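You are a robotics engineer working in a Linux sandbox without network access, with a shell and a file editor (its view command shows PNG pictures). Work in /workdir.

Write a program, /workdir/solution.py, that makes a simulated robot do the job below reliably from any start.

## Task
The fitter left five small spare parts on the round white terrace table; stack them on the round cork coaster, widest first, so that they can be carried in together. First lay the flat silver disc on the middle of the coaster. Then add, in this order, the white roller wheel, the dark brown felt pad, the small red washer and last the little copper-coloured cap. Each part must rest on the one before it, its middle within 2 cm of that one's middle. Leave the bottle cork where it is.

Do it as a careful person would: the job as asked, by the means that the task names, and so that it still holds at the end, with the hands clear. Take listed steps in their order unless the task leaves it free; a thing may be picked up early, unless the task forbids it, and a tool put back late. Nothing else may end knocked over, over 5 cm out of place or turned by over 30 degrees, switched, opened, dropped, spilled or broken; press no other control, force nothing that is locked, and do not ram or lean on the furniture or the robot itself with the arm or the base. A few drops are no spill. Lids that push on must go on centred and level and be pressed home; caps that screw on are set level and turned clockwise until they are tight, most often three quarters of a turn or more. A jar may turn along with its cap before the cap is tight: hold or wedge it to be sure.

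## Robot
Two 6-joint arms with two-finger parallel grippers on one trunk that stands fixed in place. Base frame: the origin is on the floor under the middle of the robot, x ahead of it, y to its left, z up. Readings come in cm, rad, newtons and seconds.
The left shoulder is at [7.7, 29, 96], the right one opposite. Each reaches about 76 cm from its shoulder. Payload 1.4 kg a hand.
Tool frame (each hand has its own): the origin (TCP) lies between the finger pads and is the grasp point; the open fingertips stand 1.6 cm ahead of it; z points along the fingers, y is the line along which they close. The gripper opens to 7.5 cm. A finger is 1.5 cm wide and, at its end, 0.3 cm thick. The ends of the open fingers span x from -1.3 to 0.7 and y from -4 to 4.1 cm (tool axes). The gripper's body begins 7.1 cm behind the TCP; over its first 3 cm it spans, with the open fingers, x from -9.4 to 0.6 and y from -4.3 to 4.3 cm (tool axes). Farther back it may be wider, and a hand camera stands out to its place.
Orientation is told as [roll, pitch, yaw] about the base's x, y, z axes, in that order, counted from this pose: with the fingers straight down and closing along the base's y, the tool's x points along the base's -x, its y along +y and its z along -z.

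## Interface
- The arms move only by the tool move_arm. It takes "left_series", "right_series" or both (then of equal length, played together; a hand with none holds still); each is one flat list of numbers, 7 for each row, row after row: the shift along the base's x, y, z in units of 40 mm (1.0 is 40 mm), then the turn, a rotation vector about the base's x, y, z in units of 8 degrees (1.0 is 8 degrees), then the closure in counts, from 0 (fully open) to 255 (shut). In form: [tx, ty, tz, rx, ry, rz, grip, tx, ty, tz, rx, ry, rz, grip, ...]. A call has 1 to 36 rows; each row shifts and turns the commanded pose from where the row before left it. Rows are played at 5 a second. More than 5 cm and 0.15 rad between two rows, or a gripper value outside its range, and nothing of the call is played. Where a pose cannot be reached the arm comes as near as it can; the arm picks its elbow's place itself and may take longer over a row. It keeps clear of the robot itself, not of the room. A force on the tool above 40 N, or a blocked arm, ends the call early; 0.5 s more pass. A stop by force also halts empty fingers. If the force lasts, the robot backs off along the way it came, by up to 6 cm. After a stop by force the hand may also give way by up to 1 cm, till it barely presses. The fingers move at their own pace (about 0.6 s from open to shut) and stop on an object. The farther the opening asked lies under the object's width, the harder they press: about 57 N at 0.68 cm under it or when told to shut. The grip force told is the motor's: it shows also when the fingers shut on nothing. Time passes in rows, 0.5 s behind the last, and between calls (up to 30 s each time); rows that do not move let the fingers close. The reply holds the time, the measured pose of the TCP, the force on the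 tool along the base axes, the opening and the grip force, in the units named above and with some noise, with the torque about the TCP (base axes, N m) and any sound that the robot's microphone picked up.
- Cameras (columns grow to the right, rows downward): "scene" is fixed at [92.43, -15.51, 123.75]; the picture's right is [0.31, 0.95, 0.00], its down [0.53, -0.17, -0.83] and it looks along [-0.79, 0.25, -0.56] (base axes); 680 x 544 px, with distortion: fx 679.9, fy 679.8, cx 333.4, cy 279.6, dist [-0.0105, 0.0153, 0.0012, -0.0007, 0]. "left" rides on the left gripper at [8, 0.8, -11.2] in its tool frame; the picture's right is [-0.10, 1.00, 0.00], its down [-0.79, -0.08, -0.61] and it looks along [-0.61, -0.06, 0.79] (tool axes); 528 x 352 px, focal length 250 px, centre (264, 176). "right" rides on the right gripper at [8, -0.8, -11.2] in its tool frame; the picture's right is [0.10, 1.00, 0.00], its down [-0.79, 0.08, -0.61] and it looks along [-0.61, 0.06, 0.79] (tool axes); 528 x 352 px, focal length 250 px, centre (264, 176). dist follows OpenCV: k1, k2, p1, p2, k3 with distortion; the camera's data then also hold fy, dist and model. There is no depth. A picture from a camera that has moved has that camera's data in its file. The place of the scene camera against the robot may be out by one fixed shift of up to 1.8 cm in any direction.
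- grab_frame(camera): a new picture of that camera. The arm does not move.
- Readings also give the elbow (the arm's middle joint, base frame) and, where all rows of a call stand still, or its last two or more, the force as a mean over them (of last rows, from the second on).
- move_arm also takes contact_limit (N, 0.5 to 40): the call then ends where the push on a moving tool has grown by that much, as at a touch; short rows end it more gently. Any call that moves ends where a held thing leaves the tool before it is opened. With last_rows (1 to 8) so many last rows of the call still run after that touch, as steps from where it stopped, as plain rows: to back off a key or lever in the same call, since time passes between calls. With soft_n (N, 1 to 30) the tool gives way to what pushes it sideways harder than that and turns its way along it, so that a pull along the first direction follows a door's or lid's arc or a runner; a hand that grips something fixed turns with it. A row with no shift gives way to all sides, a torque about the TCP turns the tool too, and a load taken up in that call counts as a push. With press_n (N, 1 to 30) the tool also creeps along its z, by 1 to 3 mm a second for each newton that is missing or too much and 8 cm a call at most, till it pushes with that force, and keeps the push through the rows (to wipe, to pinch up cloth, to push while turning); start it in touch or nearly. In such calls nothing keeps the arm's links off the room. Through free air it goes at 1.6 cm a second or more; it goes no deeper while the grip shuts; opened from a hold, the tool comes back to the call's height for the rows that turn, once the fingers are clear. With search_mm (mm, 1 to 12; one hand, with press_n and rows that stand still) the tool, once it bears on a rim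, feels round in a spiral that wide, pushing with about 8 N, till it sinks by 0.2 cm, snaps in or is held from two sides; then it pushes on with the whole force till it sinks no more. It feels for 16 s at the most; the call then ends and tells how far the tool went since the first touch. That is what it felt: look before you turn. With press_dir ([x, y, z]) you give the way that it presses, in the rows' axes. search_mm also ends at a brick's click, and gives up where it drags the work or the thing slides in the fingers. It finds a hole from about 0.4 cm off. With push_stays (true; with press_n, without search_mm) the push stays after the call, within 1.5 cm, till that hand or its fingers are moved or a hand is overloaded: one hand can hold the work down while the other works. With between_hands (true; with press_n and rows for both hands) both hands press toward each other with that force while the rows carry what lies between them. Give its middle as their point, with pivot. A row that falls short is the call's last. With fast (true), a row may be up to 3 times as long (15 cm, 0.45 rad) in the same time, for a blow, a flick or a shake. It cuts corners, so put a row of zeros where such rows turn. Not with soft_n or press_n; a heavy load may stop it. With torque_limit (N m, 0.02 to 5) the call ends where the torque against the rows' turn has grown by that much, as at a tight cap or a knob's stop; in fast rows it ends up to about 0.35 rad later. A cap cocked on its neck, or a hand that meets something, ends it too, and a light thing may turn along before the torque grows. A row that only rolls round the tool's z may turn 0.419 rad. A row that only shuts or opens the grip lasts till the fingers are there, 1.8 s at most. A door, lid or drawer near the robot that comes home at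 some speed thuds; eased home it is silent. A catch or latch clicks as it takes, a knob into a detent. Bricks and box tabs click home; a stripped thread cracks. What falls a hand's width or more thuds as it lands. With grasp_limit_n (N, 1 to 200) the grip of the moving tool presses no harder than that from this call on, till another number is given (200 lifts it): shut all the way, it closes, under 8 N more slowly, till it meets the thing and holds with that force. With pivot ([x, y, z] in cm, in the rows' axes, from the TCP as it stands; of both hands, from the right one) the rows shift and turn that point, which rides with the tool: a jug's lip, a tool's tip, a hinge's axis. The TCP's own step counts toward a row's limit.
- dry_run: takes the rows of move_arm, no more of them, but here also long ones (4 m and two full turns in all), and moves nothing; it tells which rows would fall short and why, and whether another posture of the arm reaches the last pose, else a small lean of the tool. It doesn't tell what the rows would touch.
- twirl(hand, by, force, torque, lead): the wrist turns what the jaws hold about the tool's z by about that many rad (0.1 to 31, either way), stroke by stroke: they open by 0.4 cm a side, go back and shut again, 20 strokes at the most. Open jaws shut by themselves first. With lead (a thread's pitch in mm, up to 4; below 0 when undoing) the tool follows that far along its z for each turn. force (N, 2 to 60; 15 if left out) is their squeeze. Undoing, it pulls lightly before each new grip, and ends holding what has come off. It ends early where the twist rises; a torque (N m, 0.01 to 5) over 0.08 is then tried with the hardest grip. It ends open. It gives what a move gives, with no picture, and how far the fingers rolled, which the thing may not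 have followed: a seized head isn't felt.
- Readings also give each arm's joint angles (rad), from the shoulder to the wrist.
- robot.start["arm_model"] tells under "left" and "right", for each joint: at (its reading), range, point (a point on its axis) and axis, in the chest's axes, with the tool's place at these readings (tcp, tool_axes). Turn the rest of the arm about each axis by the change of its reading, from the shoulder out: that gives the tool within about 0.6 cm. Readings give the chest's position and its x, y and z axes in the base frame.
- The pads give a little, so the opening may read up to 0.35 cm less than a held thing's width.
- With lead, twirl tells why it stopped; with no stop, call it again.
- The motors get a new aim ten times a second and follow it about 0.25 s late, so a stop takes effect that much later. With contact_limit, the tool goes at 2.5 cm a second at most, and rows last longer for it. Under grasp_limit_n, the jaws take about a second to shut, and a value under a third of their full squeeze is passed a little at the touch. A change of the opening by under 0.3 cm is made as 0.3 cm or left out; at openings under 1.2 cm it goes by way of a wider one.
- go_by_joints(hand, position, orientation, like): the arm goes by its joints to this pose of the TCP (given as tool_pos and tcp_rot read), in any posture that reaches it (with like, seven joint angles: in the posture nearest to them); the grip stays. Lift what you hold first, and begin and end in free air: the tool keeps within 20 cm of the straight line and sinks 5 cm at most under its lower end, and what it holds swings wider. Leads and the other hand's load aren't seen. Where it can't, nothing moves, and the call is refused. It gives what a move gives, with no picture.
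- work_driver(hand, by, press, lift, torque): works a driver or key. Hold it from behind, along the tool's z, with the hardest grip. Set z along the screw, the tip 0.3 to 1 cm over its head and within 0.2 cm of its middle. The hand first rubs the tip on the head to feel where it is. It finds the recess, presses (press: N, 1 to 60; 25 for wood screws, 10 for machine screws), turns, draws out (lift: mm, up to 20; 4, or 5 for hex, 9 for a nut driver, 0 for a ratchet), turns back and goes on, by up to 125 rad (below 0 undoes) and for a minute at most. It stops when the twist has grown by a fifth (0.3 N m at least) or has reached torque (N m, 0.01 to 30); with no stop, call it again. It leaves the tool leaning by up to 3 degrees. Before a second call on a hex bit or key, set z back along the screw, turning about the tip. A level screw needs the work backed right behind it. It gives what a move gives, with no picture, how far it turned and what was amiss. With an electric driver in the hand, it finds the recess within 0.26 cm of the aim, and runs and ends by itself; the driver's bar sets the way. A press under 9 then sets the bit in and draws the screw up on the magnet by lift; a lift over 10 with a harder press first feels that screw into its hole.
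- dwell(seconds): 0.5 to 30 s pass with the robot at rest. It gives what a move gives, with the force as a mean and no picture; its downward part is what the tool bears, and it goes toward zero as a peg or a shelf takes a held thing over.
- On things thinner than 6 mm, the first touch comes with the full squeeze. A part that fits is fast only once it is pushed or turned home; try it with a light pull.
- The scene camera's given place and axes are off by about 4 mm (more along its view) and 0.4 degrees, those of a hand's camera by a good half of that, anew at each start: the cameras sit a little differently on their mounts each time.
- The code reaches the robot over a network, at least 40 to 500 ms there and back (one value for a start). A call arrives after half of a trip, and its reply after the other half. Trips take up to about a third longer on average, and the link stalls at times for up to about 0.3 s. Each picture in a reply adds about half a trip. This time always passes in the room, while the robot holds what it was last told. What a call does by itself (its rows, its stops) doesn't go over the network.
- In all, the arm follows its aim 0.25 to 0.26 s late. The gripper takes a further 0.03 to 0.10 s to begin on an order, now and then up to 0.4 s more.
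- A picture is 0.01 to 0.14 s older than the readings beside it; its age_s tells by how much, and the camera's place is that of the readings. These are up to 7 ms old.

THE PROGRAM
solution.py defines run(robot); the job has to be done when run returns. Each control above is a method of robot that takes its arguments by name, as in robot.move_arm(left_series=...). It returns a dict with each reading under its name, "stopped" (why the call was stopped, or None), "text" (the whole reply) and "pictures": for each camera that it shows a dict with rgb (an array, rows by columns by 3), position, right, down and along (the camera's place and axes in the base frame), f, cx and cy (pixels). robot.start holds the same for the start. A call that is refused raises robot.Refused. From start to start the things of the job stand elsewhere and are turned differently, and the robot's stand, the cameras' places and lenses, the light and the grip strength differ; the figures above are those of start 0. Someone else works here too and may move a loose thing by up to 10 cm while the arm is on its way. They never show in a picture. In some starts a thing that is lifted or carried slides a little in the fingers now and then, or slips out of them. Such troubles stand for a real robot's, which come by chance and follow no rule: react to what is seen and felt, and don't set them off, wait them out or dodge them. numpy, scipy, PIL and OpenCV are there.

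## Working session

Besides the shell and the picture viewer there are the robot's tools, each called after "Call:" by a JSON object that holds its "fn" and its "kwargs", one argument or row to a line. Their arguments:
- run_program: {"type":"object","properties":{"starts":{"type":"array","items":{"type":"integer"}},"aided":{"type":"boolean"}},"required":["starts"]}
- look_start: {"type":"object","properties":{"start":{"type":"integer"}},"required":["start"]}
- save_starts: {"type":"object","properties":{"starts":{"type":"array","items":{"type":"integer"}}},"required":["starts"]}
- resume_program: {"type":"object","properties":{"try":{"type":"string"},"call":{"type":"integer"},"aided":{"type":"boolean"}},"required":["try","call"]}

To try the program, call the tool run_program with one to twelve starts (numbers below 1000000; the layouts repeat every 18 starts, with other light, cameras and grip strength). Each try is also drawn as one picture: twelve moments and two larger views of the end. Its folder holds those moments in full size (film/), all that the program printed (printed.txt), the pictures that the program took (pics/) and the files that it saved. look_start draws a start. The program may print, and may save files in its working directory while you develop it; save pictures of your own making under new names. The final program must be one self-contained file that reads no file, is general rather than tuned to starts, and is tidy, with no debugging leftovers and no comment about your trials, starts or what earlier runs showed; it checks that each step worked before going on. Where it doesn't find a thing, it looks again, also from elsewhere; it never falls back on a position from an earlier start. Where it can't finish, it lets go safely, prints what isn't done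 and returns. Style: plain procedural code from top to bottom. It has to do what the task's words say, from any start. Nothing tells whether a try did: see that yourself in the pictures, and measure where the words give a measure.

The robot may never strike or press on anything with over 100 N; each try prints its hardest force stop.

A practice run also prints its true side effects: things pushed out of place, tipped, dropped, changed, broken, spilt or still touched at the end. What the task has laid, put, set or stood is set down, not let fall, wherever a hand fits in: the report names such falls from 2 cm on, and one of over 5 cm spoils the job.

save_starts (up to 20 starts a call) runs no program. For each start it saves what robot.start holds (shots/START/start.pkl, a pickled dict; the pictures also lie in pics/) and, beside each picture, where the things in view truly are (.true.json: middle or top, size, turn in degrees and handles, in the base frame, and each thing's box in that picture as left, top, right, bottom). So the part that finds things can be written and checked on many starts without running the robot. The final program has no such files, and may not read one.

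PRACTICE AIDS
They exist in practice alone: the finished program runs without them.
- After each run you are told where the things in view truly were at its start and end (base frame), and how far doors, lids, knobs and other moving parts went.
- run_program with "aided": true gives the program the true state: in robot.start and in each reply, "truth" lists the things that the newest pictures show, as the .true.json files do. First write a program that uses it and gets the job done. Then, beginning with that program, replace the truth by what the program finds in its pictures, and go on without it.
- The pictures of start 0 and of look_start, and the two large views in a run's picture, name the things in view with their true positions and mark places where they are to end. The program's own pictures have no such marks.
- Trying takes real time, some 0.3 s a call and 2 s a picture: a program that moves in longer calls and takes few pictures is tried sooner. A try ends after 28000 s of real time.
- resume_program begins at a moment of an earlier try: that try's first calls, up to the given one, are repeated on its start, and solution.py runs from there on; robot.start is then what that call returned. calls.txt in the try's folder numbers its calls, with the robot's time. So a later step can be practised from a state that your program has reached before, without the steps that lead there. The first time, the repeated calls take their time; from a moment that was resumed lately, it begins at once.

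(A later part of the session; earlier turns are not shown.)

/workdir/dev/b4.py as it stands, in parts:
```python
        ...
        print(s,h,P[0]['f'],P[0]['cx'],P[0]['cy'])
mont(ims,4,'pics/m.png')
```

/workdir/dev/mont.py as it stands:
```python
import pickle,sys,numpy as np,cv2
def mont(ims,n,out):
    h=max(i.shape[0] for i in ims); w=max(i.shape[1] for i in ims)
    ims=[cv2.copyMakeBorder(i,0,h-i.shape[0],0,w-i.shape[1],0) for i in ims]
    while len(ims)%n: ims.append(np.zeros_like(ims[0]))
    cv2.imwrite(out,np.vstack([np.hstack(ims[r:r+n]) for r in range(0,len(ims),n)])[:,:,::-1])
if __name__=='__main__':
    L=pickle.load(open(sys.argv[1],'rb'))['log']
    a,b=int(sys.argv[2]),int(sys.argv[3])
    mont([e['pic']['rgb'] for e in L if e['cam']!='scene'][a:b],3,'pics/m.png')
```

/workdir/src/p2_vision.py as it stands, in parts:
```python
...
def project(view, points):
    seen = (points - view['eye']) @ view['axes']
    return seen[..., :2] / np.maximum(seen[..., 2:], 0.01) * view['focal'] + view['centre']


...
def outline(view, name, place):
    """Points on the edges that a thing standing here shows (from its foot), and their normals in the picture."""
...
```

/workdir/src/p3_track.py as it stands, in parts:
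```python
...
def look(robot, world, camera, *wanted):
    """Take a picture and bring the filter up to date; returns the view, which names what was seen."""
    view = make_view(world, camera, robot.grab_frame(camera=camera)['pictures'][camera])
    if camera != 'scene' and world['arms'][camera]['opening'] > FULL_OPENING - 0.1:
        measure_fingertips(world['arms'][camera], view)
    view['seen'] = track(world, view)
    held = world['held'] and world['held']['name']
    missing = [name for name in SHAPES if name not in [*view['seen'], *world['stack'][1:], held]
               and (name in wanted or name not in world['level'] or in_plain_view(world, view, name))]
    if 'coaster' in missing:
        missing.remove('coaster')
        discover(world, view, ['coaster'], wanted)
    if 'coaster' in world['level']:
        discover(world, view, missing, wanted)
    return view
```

```bash
cd /workdir; ls runs; cut -c1-215 runs/007_start0/printed.txt | head -125
```

```text
002_start0
003_start0
003_start10
003_start15
004_start0
004_start7
007_start0
007_start1
#1 3s l cmd [-5.45 26.46  0.67] got [-5.44 26.3   0.5 ] tip [24.43 39.54] h 26.23 roll 0.2 tilt 0.0 | read z 101.83 w 7.50 F [-2. -3. -2.] g 0
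#2 7s r cmd [ -7.06 -31.21   8.19] got [ -7.11 -31.23   8.1 ] tip [ 24.37 -39.72] h 26.31 roll -0.1 tilt -0.0 | read z 101.91 w 7.50 F [-2.  2. -3.] g 0
#3   look scene z 72.90 coaster 0.98 pad 0.98 disc 0.95 cork 0.93 cap 0.92 washer 0.90 roller 0.77 (15.7s)
== disc: left tilt 9 swing 0 at [46.82 17.17 72.9 ] level 0.00 tip_shift None (0.1s)
#4 26s l cmd [ 15.78 -34.26 -12.93] got [ 15.77 -34.14 -12.48] tip [40.38  5.96] h 14.79 roll -0.4 tilt 6.1 | read z 89.35 w 7.50 F [-5.  4. -1.] g 0
#5   look left z 73.33 coaster 0.97 disc 0.90 cork 0.90 cap 0.89 washer 0.90 roller 0.71 | h 14.09 roll 0.1 miss [ -1.43  12.25 -14.08] (0.5s)
#6 29s l cmd [-0.2  12.96  0.21] got [-0.36 12.83 -0.5 ] tip [39.94 18.75] h 13.65 roll 0.4 tilt 4.6 | read z 88.86 w 7.50 F [ 5. -2.  0.] g 0
#7   look left z 73.05 coaster 0.99 pad 0.97 disc 0.84 cork 0.89 washer 0.79 roller 0.63 | h 13.82 roll 0.3 miss [  6.38   0.31 -13.8 ] (0.1s)
== disc: left tilt 9 swing 0 at [46.11 17.17 73.05] level 0.00 tip_shift [-0.   -0.18 -0.02] (0.1s)
#8 32s l cmd [ 6.1  -1.68 -7.7 ] got [ 6.01 -1.6  -6.82] tip [45.69 17.36] h 6.88 roll -0.2 tilt 9.4 | read z 82.04 w 7.50 F [-4.  2.  0.] g 0 miss [ 0.09 -0.03 -6.88]
#9   look left z 73.18 coaster 0.98 disc 0.77 cork 0.91 | h 6.82 roll -0.3 miss [ 0.02 -0.12 -6.82] (0.1s)
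#10 34s l cmd [ 0.01 -0.18 -4.83] got [ 0.52 -0.18 -4.53] tip [46.32 17.19] h 2.29 roll -0.3 tilt 9.9 | read z 77.51 w 6.41 F [-1.  1.  2.] g 0 miss [-0.52 -0.13 -2.29]
#11   look left z 73.19 coaster 0.97 disc 0.78 cork 0.71 | h 2.25 roll -0.3 miss [-0.52 -0.09 -2.26] (0.1s)
#12 36s l cmd [-0.49  0.04 -1.07] got [-0.51  0.05 -1.22] tip [45.77 17.22] h 1.05 roll 0.0 tilt 9.1 | read z 76.29 w 6.41 F [ 1. -0.  2.] g 0 miss [ 0.02 -0.01 -1.05]
#13 38s l cmd [ 0.02 -0.01 -0.45] got [-0.27  0.11 -0.65] tip [45.47 17.35] h 0.41 roll 0.2 tilt 8.3 | read z 75.64 w 6.41 F [-2.  1.  1.] g 0 miss [ 0.33 -0.04 -0.4 ]
#14   look left z 73.34 coaster 0.98 disc 0.84 | h 0.34 roll 0.1 miss [ 0.26 -0.22 -0.33] (0.1s)
#15 40s l cmd [ 0.16 -0.28 -0.13] got [ 0.36 -0.18 -0.16] tip [46.03 17.3 ] h 0.17 roll 0.0 tilt 9.2 | read z 75.46 w 6.41 F [0. 0. 1.] g 0 miss [-0.17 -0.16 -0.17]
#16 41s l cmd [-0.2  -0.11 -0.32] got [-0.06 -0.11 -0.11] tip [45.97 17.2 ] h 0.06 roll 0.1 tilt 9.3 | read z 75.35 w 6.41 F [1. 0. 2.] g 0 miss [-0.15 -0.04 -0.06]
#17 42s l cmd [-0.14  0.   -0.21] got [-0.02 -0.04 -0.01] tip [45.95 17.16] h 0.05 roll 0.1 tilt 9.0 | read z 75.34 w 6.41 F [0. 1. 2.] g 0 miss [-0.13 -0.   -0.05]
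#18   look left z 73.35 coaster 0.98 disc 0.89 | h 0.05 roll 0.1 miss [-0.13 -0.02 -0.05] (0.1s)
#19 46s l cmd [0. 0. 0.] got [-0.02 -0.03 -0.  ] tip [45.93 17.16] h 0.05 roll 0.1 tilt 9.0 | read z 75.34 w 4.65 F [-2.  2.  2.] g 14 miss [0.01 0.01 0.  ]
#20 48s l cmd [0.02 0.02 2.51] got [-0.86  0.11  0.89] tip [45.02 17.27] h 0.96 roll -0.1 tilt 7.2 | read z 76.23 w 4.65 F [ 1.  0. -2.] g 15
#21   look left z 73.34 coaster 0.98 pad 0.56 | h 0.91 roll -0.1 miss [  4.51 -14.5   -0.45] held 0.86 [-0.04 -0.02  0.  ] (0.1s)
#22 52s l cmd [ -0.36 -15.27   1.64] got [  0.27 -15.39   2.96] tip [45.54  2.01] h 3.77 roll -0.1 tilt 10.4 | read z 79.18 w 4.65 F [-5.  5.  1.] g 14 miss [-0.63 -0.25 -3.31]
#23   look left z 73.31 coaster 0.96 cork 0.96 cap 0.91 washer 0.94 roller 0.61 | h 3.75 roll 0.0 miss [-0.68 -0.3  -3.29] held 0.95 [ 0.04 -0.1   0.  ] (0.1s)
#24 54s l cmd [-0.7   0.19 -2.15] got [-0.6   0.14 -1.95] tip [44.93  2.26] h 1.82 roll 0.1 tilt 9.3 | read z 77.25 w 4.65 F [-0.  0.  2.] g 14 miss [-0.13 -0.02 -1.4 ]
#25 55s l cmd [-0.1   0.06 -0.71] got [-0.39  0.18 -1.04] tip [44.52  2.45] h 0.79 roll -0.0 tilt 8.5 | read z 76.21 w 4.65 F [-4.  3.  2.] g 14 miss [ 0.33  0.07 -0.37]
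#26   look left z 73.29 coaster 0.95 cork 0.71 cap 0.70 washer 0.63 roller 0.55 | h 0.77 roll -0.0 miss [ 0.34  0.08 -0.35] held 0.88 [ 0.14 -0.04  0.  ] (0.1s)
#27 57s l cmd [ 0.21 -0.12 -0.06] got [ 0.13 -0.04 -0.  ] tip [44.64  2.4 ] h 0.76 roll 0.1 tilt 8.7 | read z 76.21 w 4.65 F [-4.  3.  1.] g 14 miss [ 0.11 -0.02 -0.41]
#28 59s l cmd [ 0.07 -0.08 -0.31] got [ 0.11 -0.11 -0.24] tip [44.75  2.29] h 0.52 roll 0.1 tilt 8.7 | read z 75.97 w 4.65 F [-7.  4.  2.] g 14 miss [-0.04  0.   -0.17]
#29   look left z 73.28 coaster 0.96 cork 0.63 cap 0.69 roller 0.55 | h 0.53 roll 0.1 miss [-0.02  0.03 -0.18] held 0.91 [-0.19  0.16  0.  ] (0.1s)
#30 61s l cmd [0. 0. 0.] got [0.06 0.05 0.03] tip [44.79  2.32] h 0.56 roll 0.1 tilt 8.8 | read z 76.01 w 5.63 F [ 2. -2. -0.] g 0 miss [ 0.11 -0.07 -0.09]
#31 63s l cmd [-0.07 -0.02  3.98] got [-0.36  0.13  2.54] tip [44.42  2.45] h 3.11 roll 0.1 tilt 8.2 | read z 78.55 w 5.63 F [-1.  2. -2.] g 0 miss [ 0.36  0.04 -2.63]
#32   look left z 73.30 coaster 0.96 cork 0.95 cap 0.92 washer 0.86 roller 0.57 disc 0.94 | h 3.03 roll 0.0 miss [ 0.42  0.02 -2.56] (0.1s)
== roller: right tilt 15 swing 0 at [ 41.87 -12.87  73.3 ] level 0.00 tip_shift None (0.4s)
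#33 69s l cmd [-19.39  38.3   23.78] got [-19.14  37.85  24.5 ] tip [24.7  39.27] h 27.80 roll 0.1 tilt 0.8 | read z 103.06 w 5.63 F [-3. -2. -3.] g 0
#34 73s r cmd [ 15.03  37.99 -12.57] got [ 15.2   38.06 -12.16] tip [39.78 -2.27] h 14.75 roll 0.2 tilt 6.2 | read z 89.75 w 7.50 F [-4. -5. -1.] g 0
#35   look right z 73.46 coaster 0.97 pad 0.96 cork 0.90 disc 0.94 | h 14.26 roll -0.4 miss [ -5.11  -9.41 -13.92] (0.5s)
#36 76s r cmd [ -3.56 -13.4    0.  ] got [ -3.46 -13.62  -0.57] tip [ 36.05 -15.92] h 13.77 roll -0.1 tilt 5.0 | read z 89.16 w 7.50 F [5. 2. 1.] g 0
#37   look right z 73.45 coaster 0.92 pad 0.97 cap 0.82 washer 0.95 roller 0.78 | h 13.76 roll -0.0 miss [  6.23   0.16 -13.41] (0.1s)
== roller: right tilt 15 swing 0 at [ 41.79 -12.85  73.45] level 0.00 tip_shift [ 0.33  0.15 -0.06] (0.2s)
#38 79s r cmd [ 5.22  2.77 -7.31] got [ 5.24  2.94 -6.49] tip [ 41.53 -12.82] h 7.11 roll -0.1 tilt 15.5 | read z 82.65 w 7.50 F [-0. -0.  2.] g 0 miss [-0.12 -0.13 -6.82]
#39   look right z 73.50 coaster 0.98 cap 0.85 washer 0.94 roller 0.88 disc 0.92 | h 7.15 roll 0.1 miss [-0.18  0.03 -6.85] (0.1s)
#40 81s r cmd [-0.15 -0.02 -4.85] got [-0.17  0.04 -4.76] tip [ 41.49 -12.86] h 2.39 roll 0.0 tilt 15.1 | read z 77.91 w 5.21 F [-1. -1.  2.] g 0 miss [-0.02 -0.07 -2.09]
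#41   look right z 73.54 coaster 0.88 cap 0.85 washer 0.94 roller 0.86 disc 0.88 | h 2.40 roll 0.1 miss [-0.06 -0.03 -2.11] (0.1s)
#42 83s r cmd [-0.03 -0.04 -0.91] got [ 0.08  0.12 -0.92] tip [ 41.6  -12.73] h 1.48 roll 0.1 tilt 15.2 | read z 76.99 w 5.21 F [ 0. -1.  2.] g 0 miss [-0.18 -0.1  -1.18]
#43 84s r cmd [-0.11 -0.15 -0.58] got [-0.38 -0.27 -0.83] tip [ 41.18 -13.02] h 0.66 roll 0.2 tilt 14.1 | read z 76.16 w 5.21 F [-2. -1.  1.] g 0 miss [ 0.33 -0.02 -0.35]
#44   look right z 73.59 coaster 0.75 cap 0.59 washer 0.93 roller 0.79 | h 0.63 roll 0.0 miss [ 0.28 -0.07 -0.32] (0.1s)
#45 86s r cmd [ 0.26  0.05 -0.07] got [0.35 0.09 0.01] tip [ 41.56 -12.81] h 0.63 roll 0.0 tilt 15.0 | read z 76.19 w 5.21 F [ 1. -0.  2.] g 0 miss [-0.11 -0.   -0.33]
#46 88s r cmd [-0.09 -0.05 -0.33] got [ 0.06  0.03 -0.25] tip [ 41.62 -12.78] h 0.38 roll 0.0 tilt 15.2 | read z 75.94 w 5.21 F [-1.  1.  1.] g 0 miss [-0.18 -0.   -0.08]
#47   look right z 73.62 coaster 0.79 cap 0.64 washer 0.92 roller 0.81 disc 0.71 | h 0.40 roll 0.1 miss [-0.2  -0.07 -0.1 ] (0.1s)
#48 92s r cmd [0. 0. 0.] got [ 0.01 -0.03 -0.04] tip [ 41.6  -12.72] h 0.36 roll 0.1 tilt 15.1 | read z 75.90 w 3.28 F [-2.  1.  2.] g 9 miss [ 0.01 -0.04  0.04]
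#49 94s r cmd [ 0.03 -0.02  2.54] got [-0.73 -0.3   1.21] tip [ 40.82 -13.04] h 1.58 roll 0.1 tilt 13.3 | read z 77.11 w 3.28 F [-0.  0. -2.] g 9
#50   look right z 73.62 coaster 0.94 washer 0.95 | h 1.50 roll -0.1 miss [10.06 11.99 -0.3 ] held 0.90 [-0.1  0.   0. ] (0.1s)
#51 97s r cmd [ 3.86 15.23  1.8 ] got [ 4.43 15.09  2.95] tip [45.34  1.97] h 4.39 roll -0.2 tilt 15.9 | read z 80.07 w 3.28 F [-5. -6.  0.] g 8 miss [-0.4   0.48 -3.15]
#52   look right z 73.59 coaster 0.96 pad 0.95 cork 0.92 cap 0.92 disc 0.95 | h 4.35 roll -0.3 miss [-0.29  0.64 -3.1 ] held 0.77 [-0.04 -0.06  0.  ] (0.1s)
#53 99s r cmd [-0.56  0.36 -1.88] got [-0.59  0.55 -1.81] tip [44.72  2.33] h 2.54 roll -0.3 tilt 14.9 | read z 78.25 w 3.28 F [-5. -5.  1.] g 9 miss [-0.11 -0.15 -1.26]
#54 101s r cmd [ 0.03 -0.19 -0.56] got [ 0.03 -0.04 -0.46] tip [44.75  2.3 ] h 2.08 roll -0.1 tilt 15.2 | read z 77.79 w 3.28 F [1. 1. 1.] g 9 miss [-0.11 -0.11 -0.8 ]
#55   look right z 73.60 coaster 0.96 pad 0.96 cap 0.91 disc 0.95 | h 2.09 roll -0.2 miss [-0.11 -0.16 -0.81] held 0.88 [0.02 0.   0.  ] (0.1s)
#56 102s r cmd [ 0.03 -0.19 -0.47] got [-0.03 -0.06 -0.33] tip [44.68  2.3 ] h 1.76 roll 0.1 tilt 14.9 | read z 77.46 w 3.28 F [-0. -0.  1.] g 9 miss [-0.04 -0.15 -0.49]
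#57 104s r cmd [ 0.06 -0.13 -0.39] got [ 0.04 -0.05 -0.35] tip [44.72  2.24] h 1.41 roll 0.1 tilt 14.9 | read z 77.11 w 3.28 F [-2. -2.  1.] g 8 miss [-0.04 -0.08 -0.14]
#58   look right z 73.56 coaster 0.97 pad 0.95 cap 0.89 disc 0.93 | h 1.43 roll 0.1 miss [ 0.   -0.22 -0.15] held 0.79 [-0.02  0.04  0.  ] (0.1s)
#59 106s r cmd [0. 0. 0.] got [-0.01  0.    0.02] tip [44.62  2.35] h 1.44 roll 0.1 tilt 14.8 | read z 77.12 w 4.28 F [-2. -0.  1.] g 0 miss [ 0.01 -0.27 -0.17]
#60 108s r cmd [-0.01 -0.01  3.99] got [-0.36 -0.45  2.2 ] tip [44.21  1.86] h 3.66 roll 0.1 tilt 12.9 | read z 79.32 w 4.28 F [-0.  1. -2.] g 0 miss [ 0.64  0.1  -2.39]
#61   look right z 73.56 coaster 0.96 pad 0.97 cork 0.78 cap 0.89 disc 0.93 roller 0.86 | h 3.53 roll 0.2 miss [ 0.58  0.04 -2.26] (0.1s)
== pad: left tilt 9 swing 0 at [35.82 14.85 73.56] level 0.00 tip_shift [-0.   -0.18 -0.02] (0.2s)
#62 114s r cmd [-19.74 -42.35  23.09] got [-19.35 -42.01  23.98] tip [ 24.87 -39.38] h 27.71 roll 0.0 tilt 1.5 | read z 103.29 w 4.28 F [-5.  3. -5.] g 0
#63 117s l cmd [ 10.37 -25.18 -21.57] got [ 10.05 -25.04 -21.15] tip [35.17 15.13] h 6.42 roll -0.4 tilt 8.9 | read z 81.91 w 7.50 F [-3.  1.  0.] g 0 miss [ 0.35  0.08 -6.42]
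#64   look left z 73.53 coaster 0.95 pad 0.98 cap 0.68 washer 0.89 roller 0.92 | h 6.52 roll -0.5 miss [ 0.36  0.21 -6.52] (0.1s)
#65 120s l cmd [ 0.38 -0.08 -4.53] got [ 0.84 -0.16 -4.46] tip [35.98 14.93] h 2.07 roll -0.1 tilt 9.4 | read z 77.44 w 4.51 F [-5.  2.  2.] g 0 miss [-0.47 -0.13 -2.07]
#66   look left z 73.52 pad 0.97 washer 0.95 | h 2.10 roll -0.0 miss [-0.45 -0.05 -2.1 ] (0.1s)
#67 122s l cmd [-0.41  0.15 -0.91] got [-0.29  0.05 -0.87] tip [35.64 14.92] h 1.24 roll 0.1 tilt 9.0 | read z 76.58 w 4.51 F [-2.  1.  2.] g 0 miss [-0.16  0.03 -1.24]
#68 124s l cmd [-0.13  0.1  -0.64] got [-0.23  0.18 -0.56] tip [35.4 15.1] h 0.68 roll 0.2 tilt 8.9 | read z 76.02 w 4.51 F [-0.  0.  2.] g 0 miss [ 0.13 -0.03 -0.68]
#69   look left z 73.52 pad 0.97 washer 0.95 | h 0.69 roll 0.1 miss [ 0.1  -0.04 -0.69] (0.1s)
#70 125s l cmd [ 0.07 -0.08 -0.49] got [-0.04 -0.05 -0.6 ] tip [35.39 15.06] h 0.10 roll 0.2 tilt 8.8 | read z 75.42 w 4.51 F [-1.  0.  1.] g 0 miss [ 0.12  0.02 -0.09]
#71 127s l cmd [ 0.11 -0.03 -0.24] got [ 0.01  0.04 -0.08] tip [35.4 15.1] h 0.02 roll 0.2 tilt 8.6 | read z 75.34 w 4.51 F [-3.  2.  4.] g 0 miss [ 0.13 -0.02 -0.02]
#72 128s l cmd [ 0.1  -0.07 -0.16] got [0.03 0.08 0.  ] tip [35.43 15.18] h 0.02 roll 0.1 tilt 8.6 | read z 75.34 w 4.51 F [-1.  0.  4.] g 0 miss [ 0.14 -0.1  -0.02]
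#73   look left z 73.51 pad 0.96 washer 0.94 | h 0.02 roll 0.1 miss [ 0.17 -0.04 -0.02] (0.1s)
#74 132s l cmd [0. 0. 0.] got [ 0.14 -0.03 -0.03] tip [35.52 15.11] h -0.01 roll 0.2 tilt 9.0 | read z 75.32 w 2.69 F [-1.  1.  5.] g 13 miss [-0.15 -0.08  0.03]
#75 134s l cmd [-0.16  0.01  2.54] got [-0.38  0.05  1.52] tip [35.12 15.15] h 1.51 roll -0.2 tilt 8.6 | read z 76.84 w 2.69 F [ 1. -1. -3.] g 12
#76   look left z 73.50 washer 0.93 | h 1.48 roll -0.1 miss [13.77 -7.1   0.54] held 0.96 [-0.16  0.04  0.  ] (0.1s)
#77 137s l cmd [  9.07 -12.68   2.83] got [  9.47 -12.82   3.66] tip [44.74  2.48] h 4.91 roll -0.5 tilt 9.9 | read z 80.49 w 2.69 F [-5.  4.  0.] g 13 miss [-0.45 -0.07 -2.83]
#78   look left z 73.51 coaster 0.94 cork 0.94 washer 0.87 disc 0.92 roller 0.90 | h 4.95 roll -0.5 miss [-0.55 -0.11 -2.86] held 0.94 [ 0.1  -0.02  0.  ] (0.1s)
#79 139s l cmd [-0.58  0.15 -1.72] got [-0.45  0.02 -1.46] tip [44.39  2.54] h 3.50 roll -0.1 tilt 9.4 | read z 79.03 w 2.69 F [-3.  2.  1.] g 12 miss [-0.2   0.03 -1.45]
#80 141s l cmd [-0.14  0.13 -0.76] got [-0.19  0.14 -0.83] tip [44.19  2.69] h 2.68 roll -0.2 tilt 8.9 | read z 78.20 w 2.69 F [1. 1. 1.] g 13 miss [ 0.05  0.03 -0.63]
#81   look left z 73.52 coaster 0.96 cork 0.95 washer 0.88 disc 0.94 roller 0.81 | h 2.67 roll -0.2 miss [ 0.05  0.03 -0.62] held 0.93 [-0.06  0.04  0.  ] (0.1s)
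#82 143s l cmd [ 0.09 -0.04 -0.24] got [-0.08  0.11 -0.42] tip [44.1   2.83] h 2.26 roll -0.1 tilt 8.5 | read z 77.80 w 2.69 F [-4.  3.  2.] g 13 miss [ 0.24 -0.02 -0.18]
#83 144s l cmd [ 0.17 -0.15 -0.07] got [ 0.   -0.04 -0.15] tip [44.1   2.79] h 2.11 roll 0.1 tilt 8.5 | read z 77.65 w 2.69 F [-4.  4.  1.] g 13 miss [ 0.22  0.01 -0.03]
#84   look left z 73.51 coaster 0.96 cork 0.95 washer 0.86 disc 0.96 roller 0.83 | h 2.11 roll 0.0 miss [ 0.24 -0.01 -0.03] held 0.86 [0.02 0.02 0.  ] (0.1s)
#85 146s l cmd [0. 0. 0.] got [0.04 0.1  0.03] tip [44.12  2.92] h 2.14 roll -0.0 tilt 8.5 | read z 77.65 w 3.70 F [ 1. -1.  0.] g 0 miss [ 0.26 -0.14 -0.05]
#86 148s l cmd [-0.06 -0.05  3.98] got [-0.17 -0.03  2.75] tip [43.96  2.89] h 4.89 roll 0.3 tilt 8.1 | read z 80.40 w 3.70 F [ 2.  0. -2.] g 0 miss [ 0.14  0.01 -2.8 ]
#87   look left z 73.50 coaster 0.96 cork 0.94 washer 0.86 disc 0.94 pad 0.96 | h 4.83 roll 0.4 miss [-0.01  0.01 -2.74] (0.2s)
== washer: left tilt 9 swing 0 at [33.37 -5.03 73.5 ] level 0.00 tip_shift [-0.   -0.18 -0.02] (0.1s)
#88 152s l cmd [-11.05  -7.68   1.23] got [-10.78  -7.81   1.72] tip [33.43 -4.89] h 6.48 roll 0.2 tilt 9.1 | read z 82.12 w 7.50 F [ 2. -3. -0.] g 0 miss [-0.28 -0.15 -6.48]
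#89   look left z 73.52 coaster 0.97 cap 0.90 washer 0.97 disc 0.95 roller 0.87 pad 0.91 | h 6.37 roll 0.4 miss [-0.27 -0.11 -6.37] (0.1s)
#90 155s l cmd [-0.22  0.13 -4.38] got [-0.14 -0.   -3.53] tip [33.25 -4.92] h 2.84 roll -0.1 tilt 10.3 | read z 78.57 w 3.89 F [ 2. -4.  0.] g 0 miss [-0.2   0.03 -2.85]
#91   look left z 73.52 coaster 0.98 cap 0.91 washer 0.97 disc 0.95 roller 0.89 pad 0.93 | h 2.80 roll 0.1 miss [-0.25  0.07 -2.81] (0.1s)
#92 157s l cmd [-0.06  0.2  -1.62] got [-0.13  0.07 -1.46] tip [33.11 -4.88] h 1.36 roll 0.1 tilt 9.3 | read z 77.10 w 3.58 F [-1. -0.  1.] g 0 miss [-0.07  0.12 -1.36]
#93 159s l cmd [ 0.06  0.12 -0.77] got [-0.15  0.22 -0.95] tip [32.94 -4.62] h 0.43 roll 0.1 tilt 8.4 | read z 76.15 w 3.58 F [-1.  3.  1.] g 0 miss [ 0.23  0.1  -0.42]
#94   look left z 73.55 coaster 0.98 cap 0.88 washer 0.92 disc 0.95 roller 0.94 pad 0.96 | h 0.43 roll 0.1 miss [ 0.18  0.08 -0.43] (0.1s)
#95 160s l cmd [ 0.17 -0.08 -0.23] got [ 0.2  -0.19 -0.14] tip [33.2  -4.85] h 0.28 roll -0.1 tilt 9.0 | read z 76.04 w 3.58 F [-2.  2.  1.] g 0 miss [-0.11  0.04 -0.28]
#96 162s l cmd [-0.03  0.1  -0.44] got [ 0.07 -0.1  -0.29] tip [33.27 -4.96] h -0.01 roll -0.1 tilt 9.3 | read z 75.75 w 3.58 F [-0.  0.  2.] g 0 miss [-0.24  0.05  0.01]
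#97 163s l cmd [-0.1   0.2  -0.15] got [-0.06  0.11 -0.14] tip [33.21 -4.84] h -0.15 roll -0.0 tilt 9.2 | read z 75.61 w 3.58 F [-3.  4.  2.] g 0 miss [-0.11  0.02  0.15]
#98   look left z 73.55 coaster 0.98 cap 0.90 washer 0.91 disc 0.96 roller 0.95 pad 0.82 | h -0.12 roll -0.0 miss [-0.15  0.11  0.12] (0.1s)
#99 167s l cmd [0. 0. 0.] got [0.07 0.03 0.  ] tip [33.24 -4.89] h -0.12 roll 0.3 tilt 9.2 | read z 75.61 w 1.90 F [-3.  2.  2.] g 12 miss [-0.02  0.03 -0.  ]
#100 169s l cmd [0.03 0.06 2.5 ] got [-0.66  0.74  1.19] tip [32.53 -4.11] h 1.10 roll 0.2 tilt 6.9 | read z 76.80 w 1.90 F [ 0.  1. -2.] g 13
#101   look left z 73.52 coaster 0.98 cap 0.91 disc 0.93 roller 0.90 pad 0.95 | h 1.04 roll 0.2 miss [ 1.83 13.4   1.25] held 0.82 [0.06 0.   0.  ] (0.1s)
#102 172s l cmd [11.72  6.93  3.19] got [12.28  6.68  4.17] tip [44.75  2.4 ] h 5.23 roll -0.3 tilt 10.5 | read z 81.00 w 1.90 F [-4.  3.  1.] g 12 miss [-0.66 -0.1  -2.98]
#103   look left z 73.54 coaster 0.95 cork 0.94 disc 0.93 roller 0.86 pad 0.96 | h 5.45 roll -0.3 miss [-0.66  0.03 -3.2 ] held 0.82 [-0.1   0.04  0.  ] (0.1s)
#104 175s l cmd [-0.43  0.35 -1.96] got [-0.44  0.14 -1.77] tip [44.2  2.5] h 3.70 roll -0.2 tilt 9.2 | read z 79.25 w 1.90 F [-3.  1.  1.] g 12 miss [-0.12  0.18 -1.39]
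#105 176s l cmd [ 0.01  0.2  -0.7 ] got [-0.07  0.17 -0.88] tip [44.12  2.68] h 2.83 roll -0.2 tilt 8.8 | read z 78.37 w 1.90 F [-3.  2.  1.] g 12 miss [ 0.06  0.08 -0.52]
#106   look left z 73.57 coaster 0.96 cork 0.95 disc 0.92 roller 0.83 pad 0.96 | h 2.90 roll -0.4 miss [ 0.04  0.05 -0.59] held 0.96 [ 0.04 -0.06  0.  ] (0.1s)
#107 178s l cmd [ 0.02  0.04 -0.27] got [ 0.03  0.   -0.27] tip [44.2  2.7] h 2.63 roll -0.2 tilt 8.9 | read z 78.13 w 1.90 F [-2.  1.  1.] g 12 miss [-0.04  0.04 -0.35]
#108 179s l cmd [-0.01  0.04 -0.25] got [-0.02  0.05 -0.19] tip [44.18  2.75] h 2.44 roll -0.2 tilt 8.9 | read z 77.94 w 1.90 F [-6.  3.  1.] g 12 miss [ 0.01  0.01 -0.16]
#109   look left z 73.58 coaster 0.96 cork 0.95 disc 0.94 roller 0.80 pad 0.95 | h 2.48 roll -0.3 miss [ 0.03 -0.02 -0.2 ] held 0.91 [0.   0.02 0.  ] (0.1s)
#110 182s l cmd [0. 0. 0.] got [-0.03  0.06 -0.3 ] tip [44.15  2.86] h 2.18 roll -0.1 tilt 9.0 | read z 77.68 w 2.91 F [-2.  0.  1.] g 0 miss [ 0.1  -0.08  0.1 ]
#111 184s l cmd [ 0.04 -0.04  4.3 ] got [-0.37  0.2   3.14] tip [43.73  3.05] h 5.34 roll -0.1 tilt 7.5 | read z 80.82 w 2.91 F [ 1.  0. -2.] g 0 miss [ 0.52  0.05 -3.05]
#112   look left z 73.56 coaster 0.97 cork 0.93 disc 0.94 roller 0.86 pad 0.96 washer 0.89 | h 5.28 roll -0.0 miss [ 0.69 -0.06 -2.99] (0.1s)
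== cap: right tilt 30 swing 0 at [55.65 -1.67 73.56] level 0.00 tip_shift [ 0.33  0.16 -0.06] (1.5s)
#113 190s l cmd [-18.88  37.71  21.3 ] got [-18.54  37.37  22.11] tip [24.79 39.39] h 27.63 roll 0.5 tilt 1.1 | read z 102.91 w 2.91 F [1. 0. 2.] g 0
#114 195s r cmd [ 30.06  38.05 -21.12] got [ 29.93  37.62 -20.44] tip [55.4  -2.16] h 6.99 roll 0.0 tilt 29.0 | read z 82.81 w 7.50 F [-6. -2.  0.] g 0 miss [ 0.31  0.3  -6.69]
#115   look right z 73.54 cork 0.65 cap 0.85 | h 7.09 roll 0.1 miss [ 0.26  0.37 -6.79] (0.1s)
#116 198s r cmd [ 0.08  0.47 -4.79] got [ 0.37  0.58 -4.46] tip [55.84 -1.61] h 2.63 roll -0.0 tilt 28.7 | read z 78.37 w 4.20 F [-10.  -5.   2.] g 0 miss [-0.31  0.05 -2.33]
#117   look right z 73.57 coaster 0.62 cork 0.58 cap 0.91 roller 0.59 | h 2.62 roll -0.0 miss [-0.11 -0.06 -2.32] (0.1s)
#118 200s r cmd [-0.07 -0.12 -1.13] got [ 0.02 -0.08 -0.92] tip [55.66 -1.68] h 1.70 roll -0.1 tilt 28.7 | read z 77.36 w 3.58 F [-1. -0.  2.] g 0 miss [-0.1   0.02 -1.4 ]
```

View /workdir/runs/007_start0/film.png

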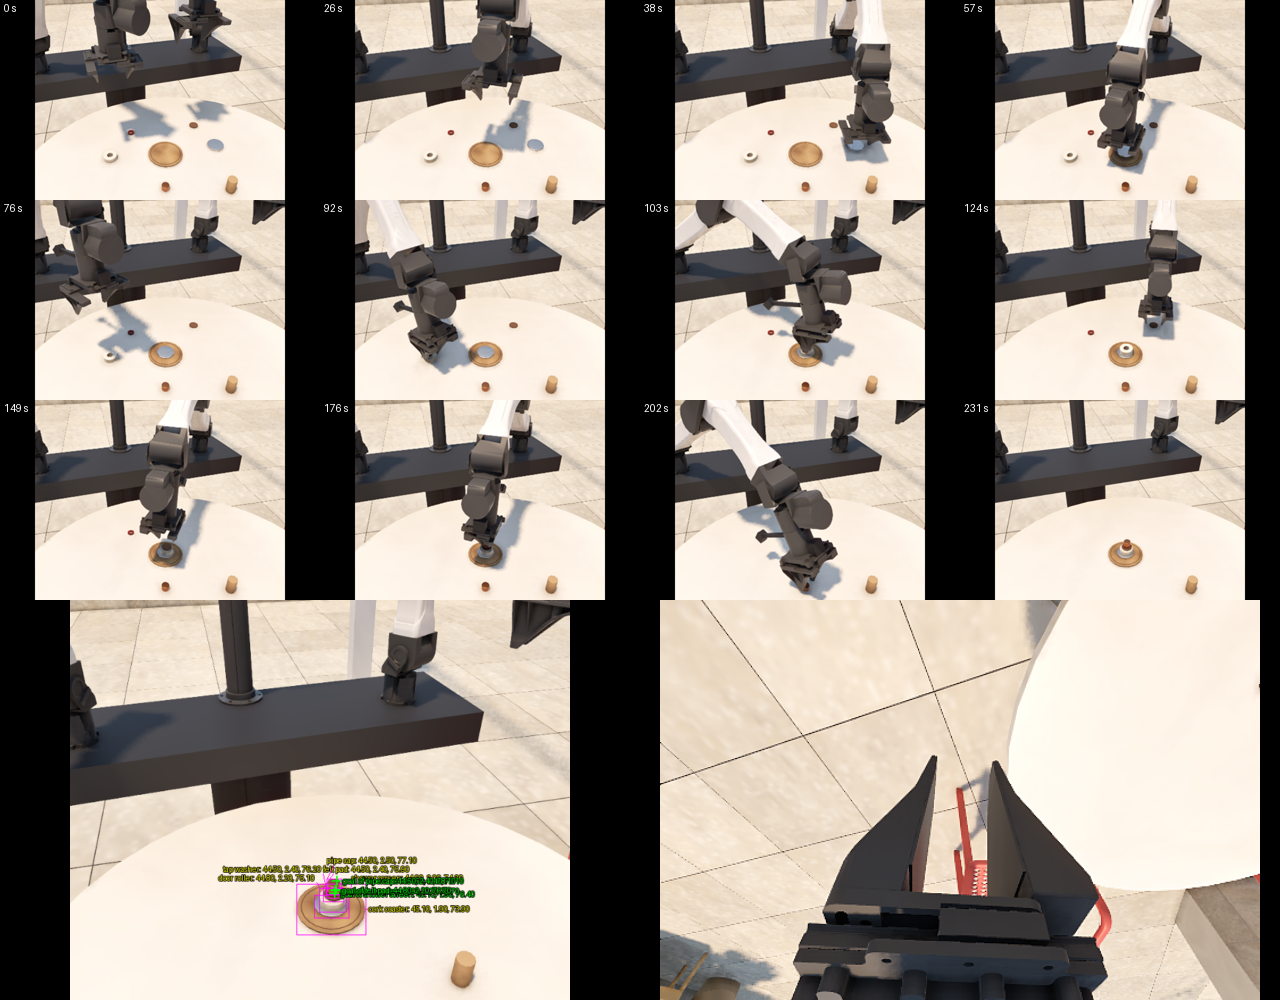

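```bash
cd /workdir; cat > dev/show.py <<'E'
# python3 dev/show.py RUN call,call,... [crop]
from lib import *
run_=sys.argv[1]; calls=[int(c) for c in sys.argv[2].split(',')]; crop=len(sys.argv)>3 and sys.argv[3]!='full'
L=pickle.load(open(glob.glob(f'runs/{run_}/log.pkl')[0],'rb'))['log']; ims=[]
for i,(k,a,r) in enumerate(L):
    if k=='view' and a['n'] in calls:
        j=max(j for j in range(i) if L[j][0]=='grab_frame'); pic=L[j][2]['pictures'][a['camera']]
        v=dict(a,rgb=pic['rgb']); K=3 if crop else 1
        im=cv2.resize(pic['rgb'],None,fx=K,fy=K,interpolation=cv2.INTER_CUBIC)
        if not (crop and sys.argv[3]=='raw'):
          for n,b in a['places'].items():
            if (b-v['eye'])@v['axes'][:,2]<3: continue
            for u in project(v,outline(v,n,b)[0]+b):
                if abs(u).max()<2000: cv2.circle(im,(int((u[0]+.5)*K),int((u[1]+.5)*K)),1 if crop else 0,(0,220,0) if n in a['seen'] else (255,0,255),-1)
        if crop:
            c=(267,130) if a['camera']!='scene' else project(v,a['places']['coaster']).astype(int)
            im=im[max(0,c[1]-60)*K:(c[1]+60)*K,max(0,c[0]-65)*K:(c[0]+65)*K].copy()
        cv2.putText(im,str(a['n']),(4,16),0,.55,(255,0,0),2); ims.append(im)
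mont(ims,4 if crop else 3,'pics/m.png')
E
cut -c1-215 runs/007_start1/printed.txt | sed -n '/== pad/,/== washer/p'; python3 dev/show.py 007_start1 75,78,81,84,103,106,109,116,119,121,124,127 crop
```

```text
== pad: right tilt 0 swing 0 at [26.89 -2.78 73.53] level 0.00 tip_shift [-0.13 -0.11 -0.1 ] (0.1s)
#57 92s r cmd [-9.28 12.82  1.91] got [-9.09 12.73  2.65] tip [26.83 -3.17] h 6.73 roll 0.3 tilt 1.1 | read z 82.23 w 7.50 F [-1. -3.  1.] g 0 miss [-0.07  0.16 -6.73]
#58   look right z 73.59 coaster 0.79 pad 0.97 cork 0.94 disc 0.92 roller 0.94 | h 6.80 roll -0.0 miss [-0.02  0.12 -6.81] (0.1s)
#59 94s r cmd [-0.12  0.09 -4.84] got [ 0.13  0.53 -4.77] tip [26.9  -2.69] h 2.07 roll -0.1 tilt 0.2 | read z 77.48 w 4.50 F [ 1.  0. -0.] g 0 miss [-0.51 -0.06 -2.07]
#60   look right z 73.60 coaster 0.56 pad 0.95 cork 0.95 | h 2.12 roll -0.1 miss [-0.52 -0.06 -2.12] (0.1s)
#61 97s r cmd [-0.27 -0.46 -0.93] got [-0.28 -0.33 -0.76] tip [26.63 -3.02] h 1.37 roll -0.1 tilt 0.0 | read z 76.69 w 4.50 F [0. 1. 1.] g 0 miss [-0.09 -0.09 -1.37]
#62 98s r cmd [ 0.01 -0.13 -0.78] got [ 0.01 -0.13 -0.71] tip [26.64 -3.15] h 0.66 roll 0.0 tilt 0.0 | read z 75.98 w 4.50 F [ 0.  1. -0.] g 0 miss [-0.   -0.01 -0.66]
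#63   look right z 73.60 pad 0.96 cork 0.94 | h 0.59 roll -0.0 miss [-0.01 -0.13 -0.59] (0.1s)
#64 100s r cmd [ 0.1  -0.09 -0.4 ] got [-0.04 -0.09 -0.4 ] tip [26.52 -3.15] h 0.19 roll -0.0 tilt 0.1 | read z 75.59 w 4.50 F [-1.  0.  2.] g 0 miss [ 0.08 -0.1  -0.19]
#65 102s r cmd [ 0.13 -0.   -0.35] got [ 0.03 -0.08 -0.13] tip [26.53 -3.23] h 0.07 roll 0.5 tilt -0.1 | read z 75.46 w 4.50 F [-4. -2.  3.] g 0 miss [ 0.13 -0.05 -0.07]
#66 103s r cmd [ 0.1   0.08 -0.22] got [ 0.01  0.02 -0.01] tip [26.54 -3.22] h 0.06 roll 0.3 tilt -0.4 | read z 75.45 w 4.50 F [-4. -3.  5.] g 0 miss [ 0.11 -0.05 -0.06]
#67   look right z 73.57 coaster 0.56 pad 0.92 cork 0.82 | h 0.17 roll 0.4 miss [ 0.17 -0.08 -0.17] (0.1s)
#68 107s r cmd [0. 0. 0.] got [ 0.06  0.03 -0.04] tip [26.54 -3.21] h 0.13 roll 0.4 tilt -0.4 | read z 75.46 w 2.70 F [-1. -0.  5.] g 9 miss [-0.06 -0.05  0.04]
#69 108s r cmd [-0.01 -0.08  2.56] got [-0.01 -0.33  1.21] tip [26.54 -3.56] h 1.34 roll -0.5 tilt -0.7 | read z 76.67 w 2.70 F [ 3.  2. -1.] g 10
#70   look right z 73.57 coaster 0.62 cork 0.95 disc 0.76 | h 1.31 roll -0.5 miss [ -3.53 -14.92   0.86] held 0.92 [-0.02  0.    0.  ] (0.1s)
#71 112s r cmd [  9.83 -12.12   2.83] got [  9.78 -12.03   3.18] tip [ 36.17 -15.16] h 4.52 roll -0.4 tilt 0.3 | read z 79.84 w 2.70 F [-4. -2. -0.] g 10 miss [ 0.   -0.07 -2.35]
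#72   look right z 73.57 coaster 0.97 cap 0.90 disc 0.95 roller 0.92 | h 4.47 roll -0.5 miss [-0.05 -0.16 -2.3 ] held 0.91 [0.06 0.02 0.  ] (0.1s)
#73 114s r cmd [ 0.01 -0.21 -1.14] got [ 0.13 -0.2  -0.7 ] tip [ 36.26 -15.24] h 3.77 roll -0.2 tilt 0.3 | read z 79.14 w 2.70 F [-2.  0.  1.] g 10 miss [-0.11  0.06 -1.63]
#74 116s r cmd [-0.12 -0.01 -0.94] got [ 0.06  0.06 -0.88] tip [ 36.32 -15.17] h 2.90 roll 0.1 tilt 0.3 | read z 78.26 w 2.70 F [-1.  1.  1.] g 10 miss [-0.2   0.01 -0.76]
#75   look right z 73.58 coaster 0.97 cap 0.84 disc 0.95 roller 0.80 | h 2.90 roll 0.1 miss [-0.21  0.04 -0.76] held 0.94 [-0.06 -0.06  0.  ] (0.1s)
#76 118s r cmd [-0.16  0.   -0.38] got [-0.06 -0.01 -0.34] tip [ 36.29 -15.21] h 2.56 roll 0.0 tilt 0.4 | read z 77.89 w 2.70 F [-1.  0.  1.] g 9 miss [-0.1   0.05 -0.38]
#77 119s r cmd [-0.1   0.01 -0.29] got [-0.14 -0.05 -0.26] tip [ 36.14 -15.27] h 2.31 roll 0.1 tilt -0.1 | read z 77.63 w 2.70 F [ 0. -0.  2.] g 10 miss [ 0.06  0.03 -0.13]
#78   look right z 73.59 coaster 0.97 cap 0.84 disc 0.95 roller 0.79 | h 2.30 roll 0.1 miss [ 0.05  0.06 -0.12] held 0.92 [-0.02  0.    0.  ] (0.1s)
#79 121s r cmd [0. 0. 0.] got [-0.    0.04 -0.  ] tip [ 36.16 -15.25] h 2.30 roll 0.1 tilt -0.1 | read z 77.63 w 3.70 F [-2.  1.  1.] g 0 miss [ 0.05  0.02 -0.11]
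#80 124s r cmd [ 0.02 -0.03  4.03] got [-0.56 -0.23  2.96] tip [ 35.55 -15.51] h 5.26 roll 0.1 tilt -1.7 | read z 80.59 w 3.70 F [-0.  0. -2.] g 0 miss [ 0.65 -0.08 -3.06]
#81   look right z 73.60 coaster 0.97 cap 0.78 disc 0.95 roller 0.84 pad 0.96 | h 5.23 roll 0.0 miss [ 0.49  0.03 -3.03] (0.1s)
== washer: right tilt 0 swing 0 at [ 25.57 -22.77  73.6 ] level 0.00 tip_shift [-0.13 -0.11 -0.1 ] (0.1s)
```

View /workdir/pics/m.png

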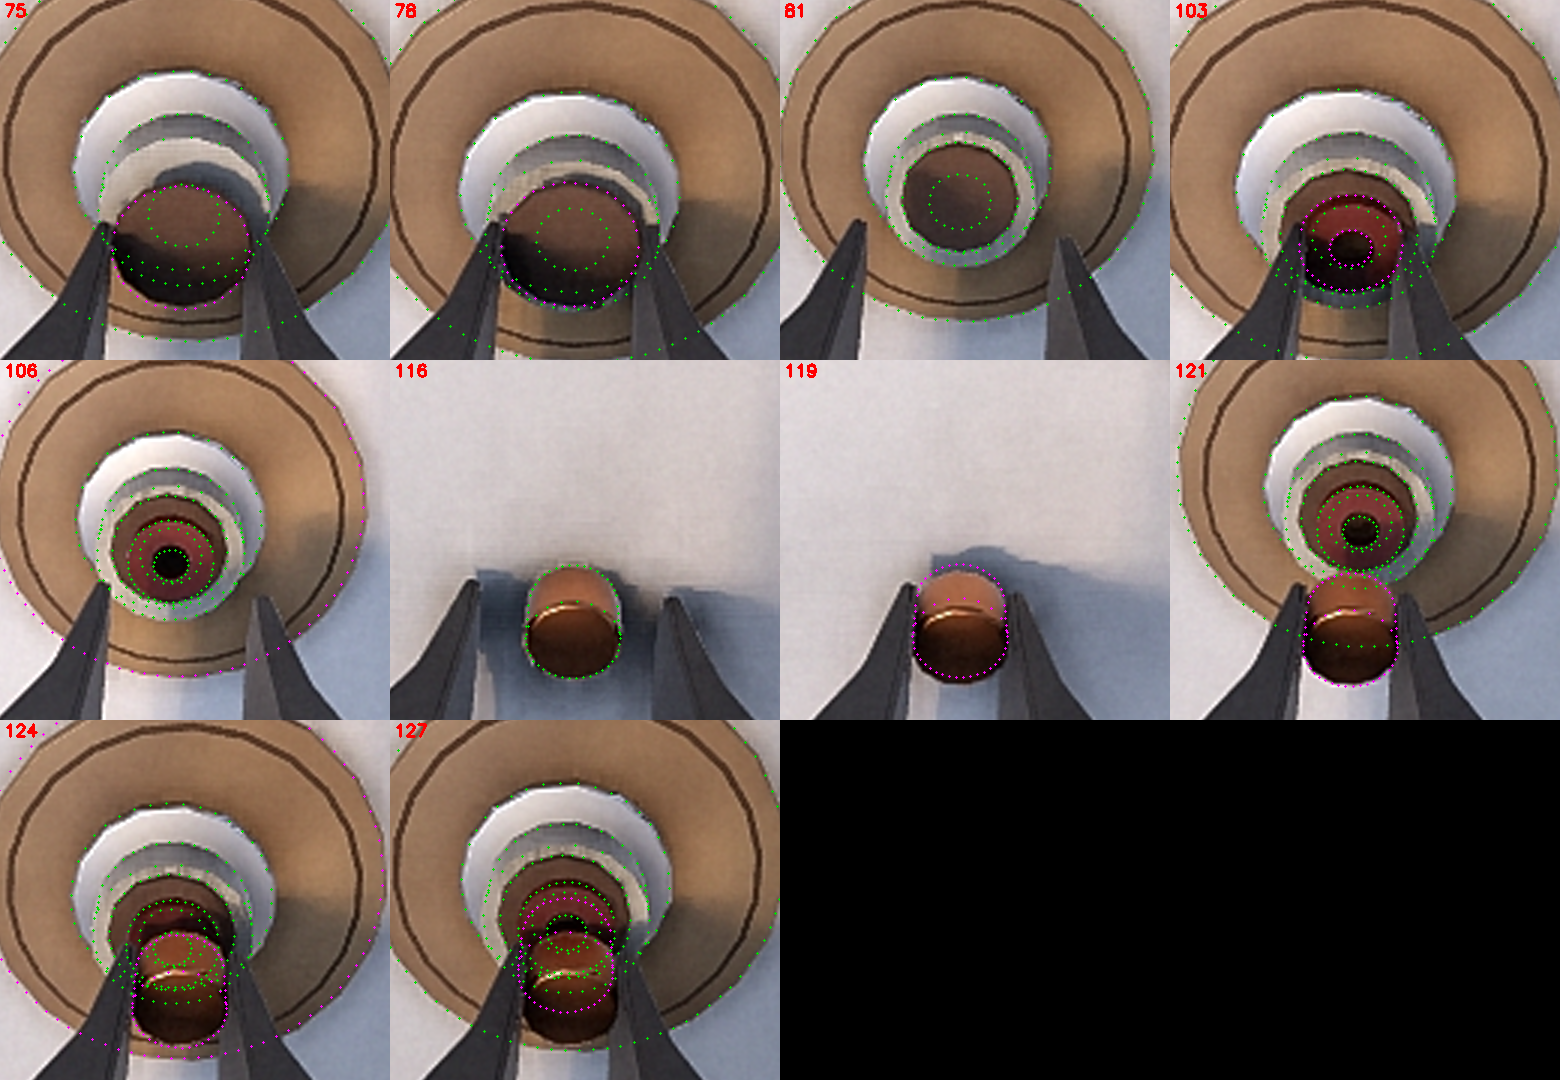

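```bash
cd /workdir; cut -c1-215 runs/007_start1/printed.txt | sed -n '/#9[4-9]/,/== cap/p'; python3 dev/show.py 007_start1 30,56,81,100,103,106,127,130 raw; python3 -c "
import json,glob
for t in json.load(open(glob.glob('shots/0/pics/*scene*.true.json')[0])): print(t)"
```

```text
#94 144s r cmd [ 0.07 -0.08  2.52] got [-0.43 -0.28  2.09] tip [ 24.83 -23.08] h 1.89 roll 0.0 tilt -0.9 | read z 77.34 w 1.80 F [ 0.  1. -2.] g 13
#95   look right z 73.64  | h 1.88 roll 0.1 miss [13.52  3.46  0.33] held 0.89 [0.07 0.02 0.  ] (0.1s)
#96 147s r cmd [11.47  7.91  2.31] got [11.68  7.9   2.78] tip [ 36.5  -15.19] h 4.63 roll -0.4 tilt 1.1 | read z 80.10 w 1.80 F [-3. -3.  1.] g 13 miss [-0.21  0.12 -2.46]
#97   look right z 73.65 coaster 0.97 cap 0.89 disc 0.95 roller 0.85 pad 0.96 | h 4.67 roll -0.5 miss [-0.14  0.18 -2.5 ] held 0.79 [-0.08 -0.07  0.  ] (0.1s)
#98 149s r cmd [-0.13  0.15 -1.27] got [-0.05  0.04 -1.2 ] tip [ 36.4  -15.25] h 3.49 roll -0.3 tilt -0.4 | read z 78.87 w 1.80 F [-3. -2.  0.] g 13 miss [-0.01  0.14 -1.27]
#99 151s r cmd [-0.08  0.11 -0.57] got [ 0.27  0.24 -0.42] tip [ 36.69 -15.  ] h 3.06 roll -0.2 tilt 0.6 | read z 78.45 w 1.80 F [1. 0. 1.] g 13 miss [-0.39  0.04 -0.84]
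#100   look right z 73.65 coaster 0.97 cap 0.89 disc 0.95 roller 0.87 pad 0.96 | h 3.07 roll -0.3 miss [-0.36  0.1  -0.86] held 0.79 [0.02 0.03 0.  ] (0.1s)
#101 153s r cmd [-0.37 -0.1  -0.53] got [-0.26 -0.02 -0.46] tip [ 36.42 -15.08] h 2.62 roll 0.1 tilt 0.2 | read z 78.00 w 1.80 F [0. 1. 2.] g 14 miss [-0.13 -0.03 -0.42]
#102 154s r cmd [-0.1  -0.08 -0.32] got [-0.17 -0.09 -0.32] tip [ 36.24 -15.18] h 2.31 roll 0.1 tilt -0.2 | read z 77.68 w 1.80 F [ 1. -0.  3.] g 13 miss [ 0.07 -0.02 -0.1 ]
#103   look right z 73.64 coaster 0.96 cap 0.91 disc 0.94 roller 0.81 pad 0.96 | h 2.30 roll 0.1 miss [ 0.1  -0.03 -0.09] held 0.81 [0.02 0.05 0.  ] (0.1s)
#104 156s r cmd [0. 0. 0.] got [ 0.01  0.02 -0.06] tip [ 36.22 -15.15] h 2.24 roll 0.3 tilt -0.2 | read z 77.64 w 2.80 F [3. 1. 3.] g 0 miss [ 0.05 -0.09 -0.05]
#105 159s r cmd [ 0.01 -0.02  4.08] got [-0.61 -0.32  3.06] tip [ 35.55 -15.5 ] h 5.31 roll 0.2 tilt -1.6 | read z 80.70 w 2.80 F [ 0.  0. -2.] g 0 miss [ 0.73 -0.02 -3.12]
#106   look right z 73.66 -coaster 0.98 cap 0.88 disc 0.95 roller 0.86 pad 0.97 washer 0.91 | h 5.37 roll 0.3 miss [ 0.75 -0.2  -3.18] (1.3s)
== cap: right tilt 0 swing 0 at [ 47.62 -18.17  73.66] level 0.00 tip_shift [-0.13 -0.11 -0.1 ] (0.1s)
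time_s
things
```

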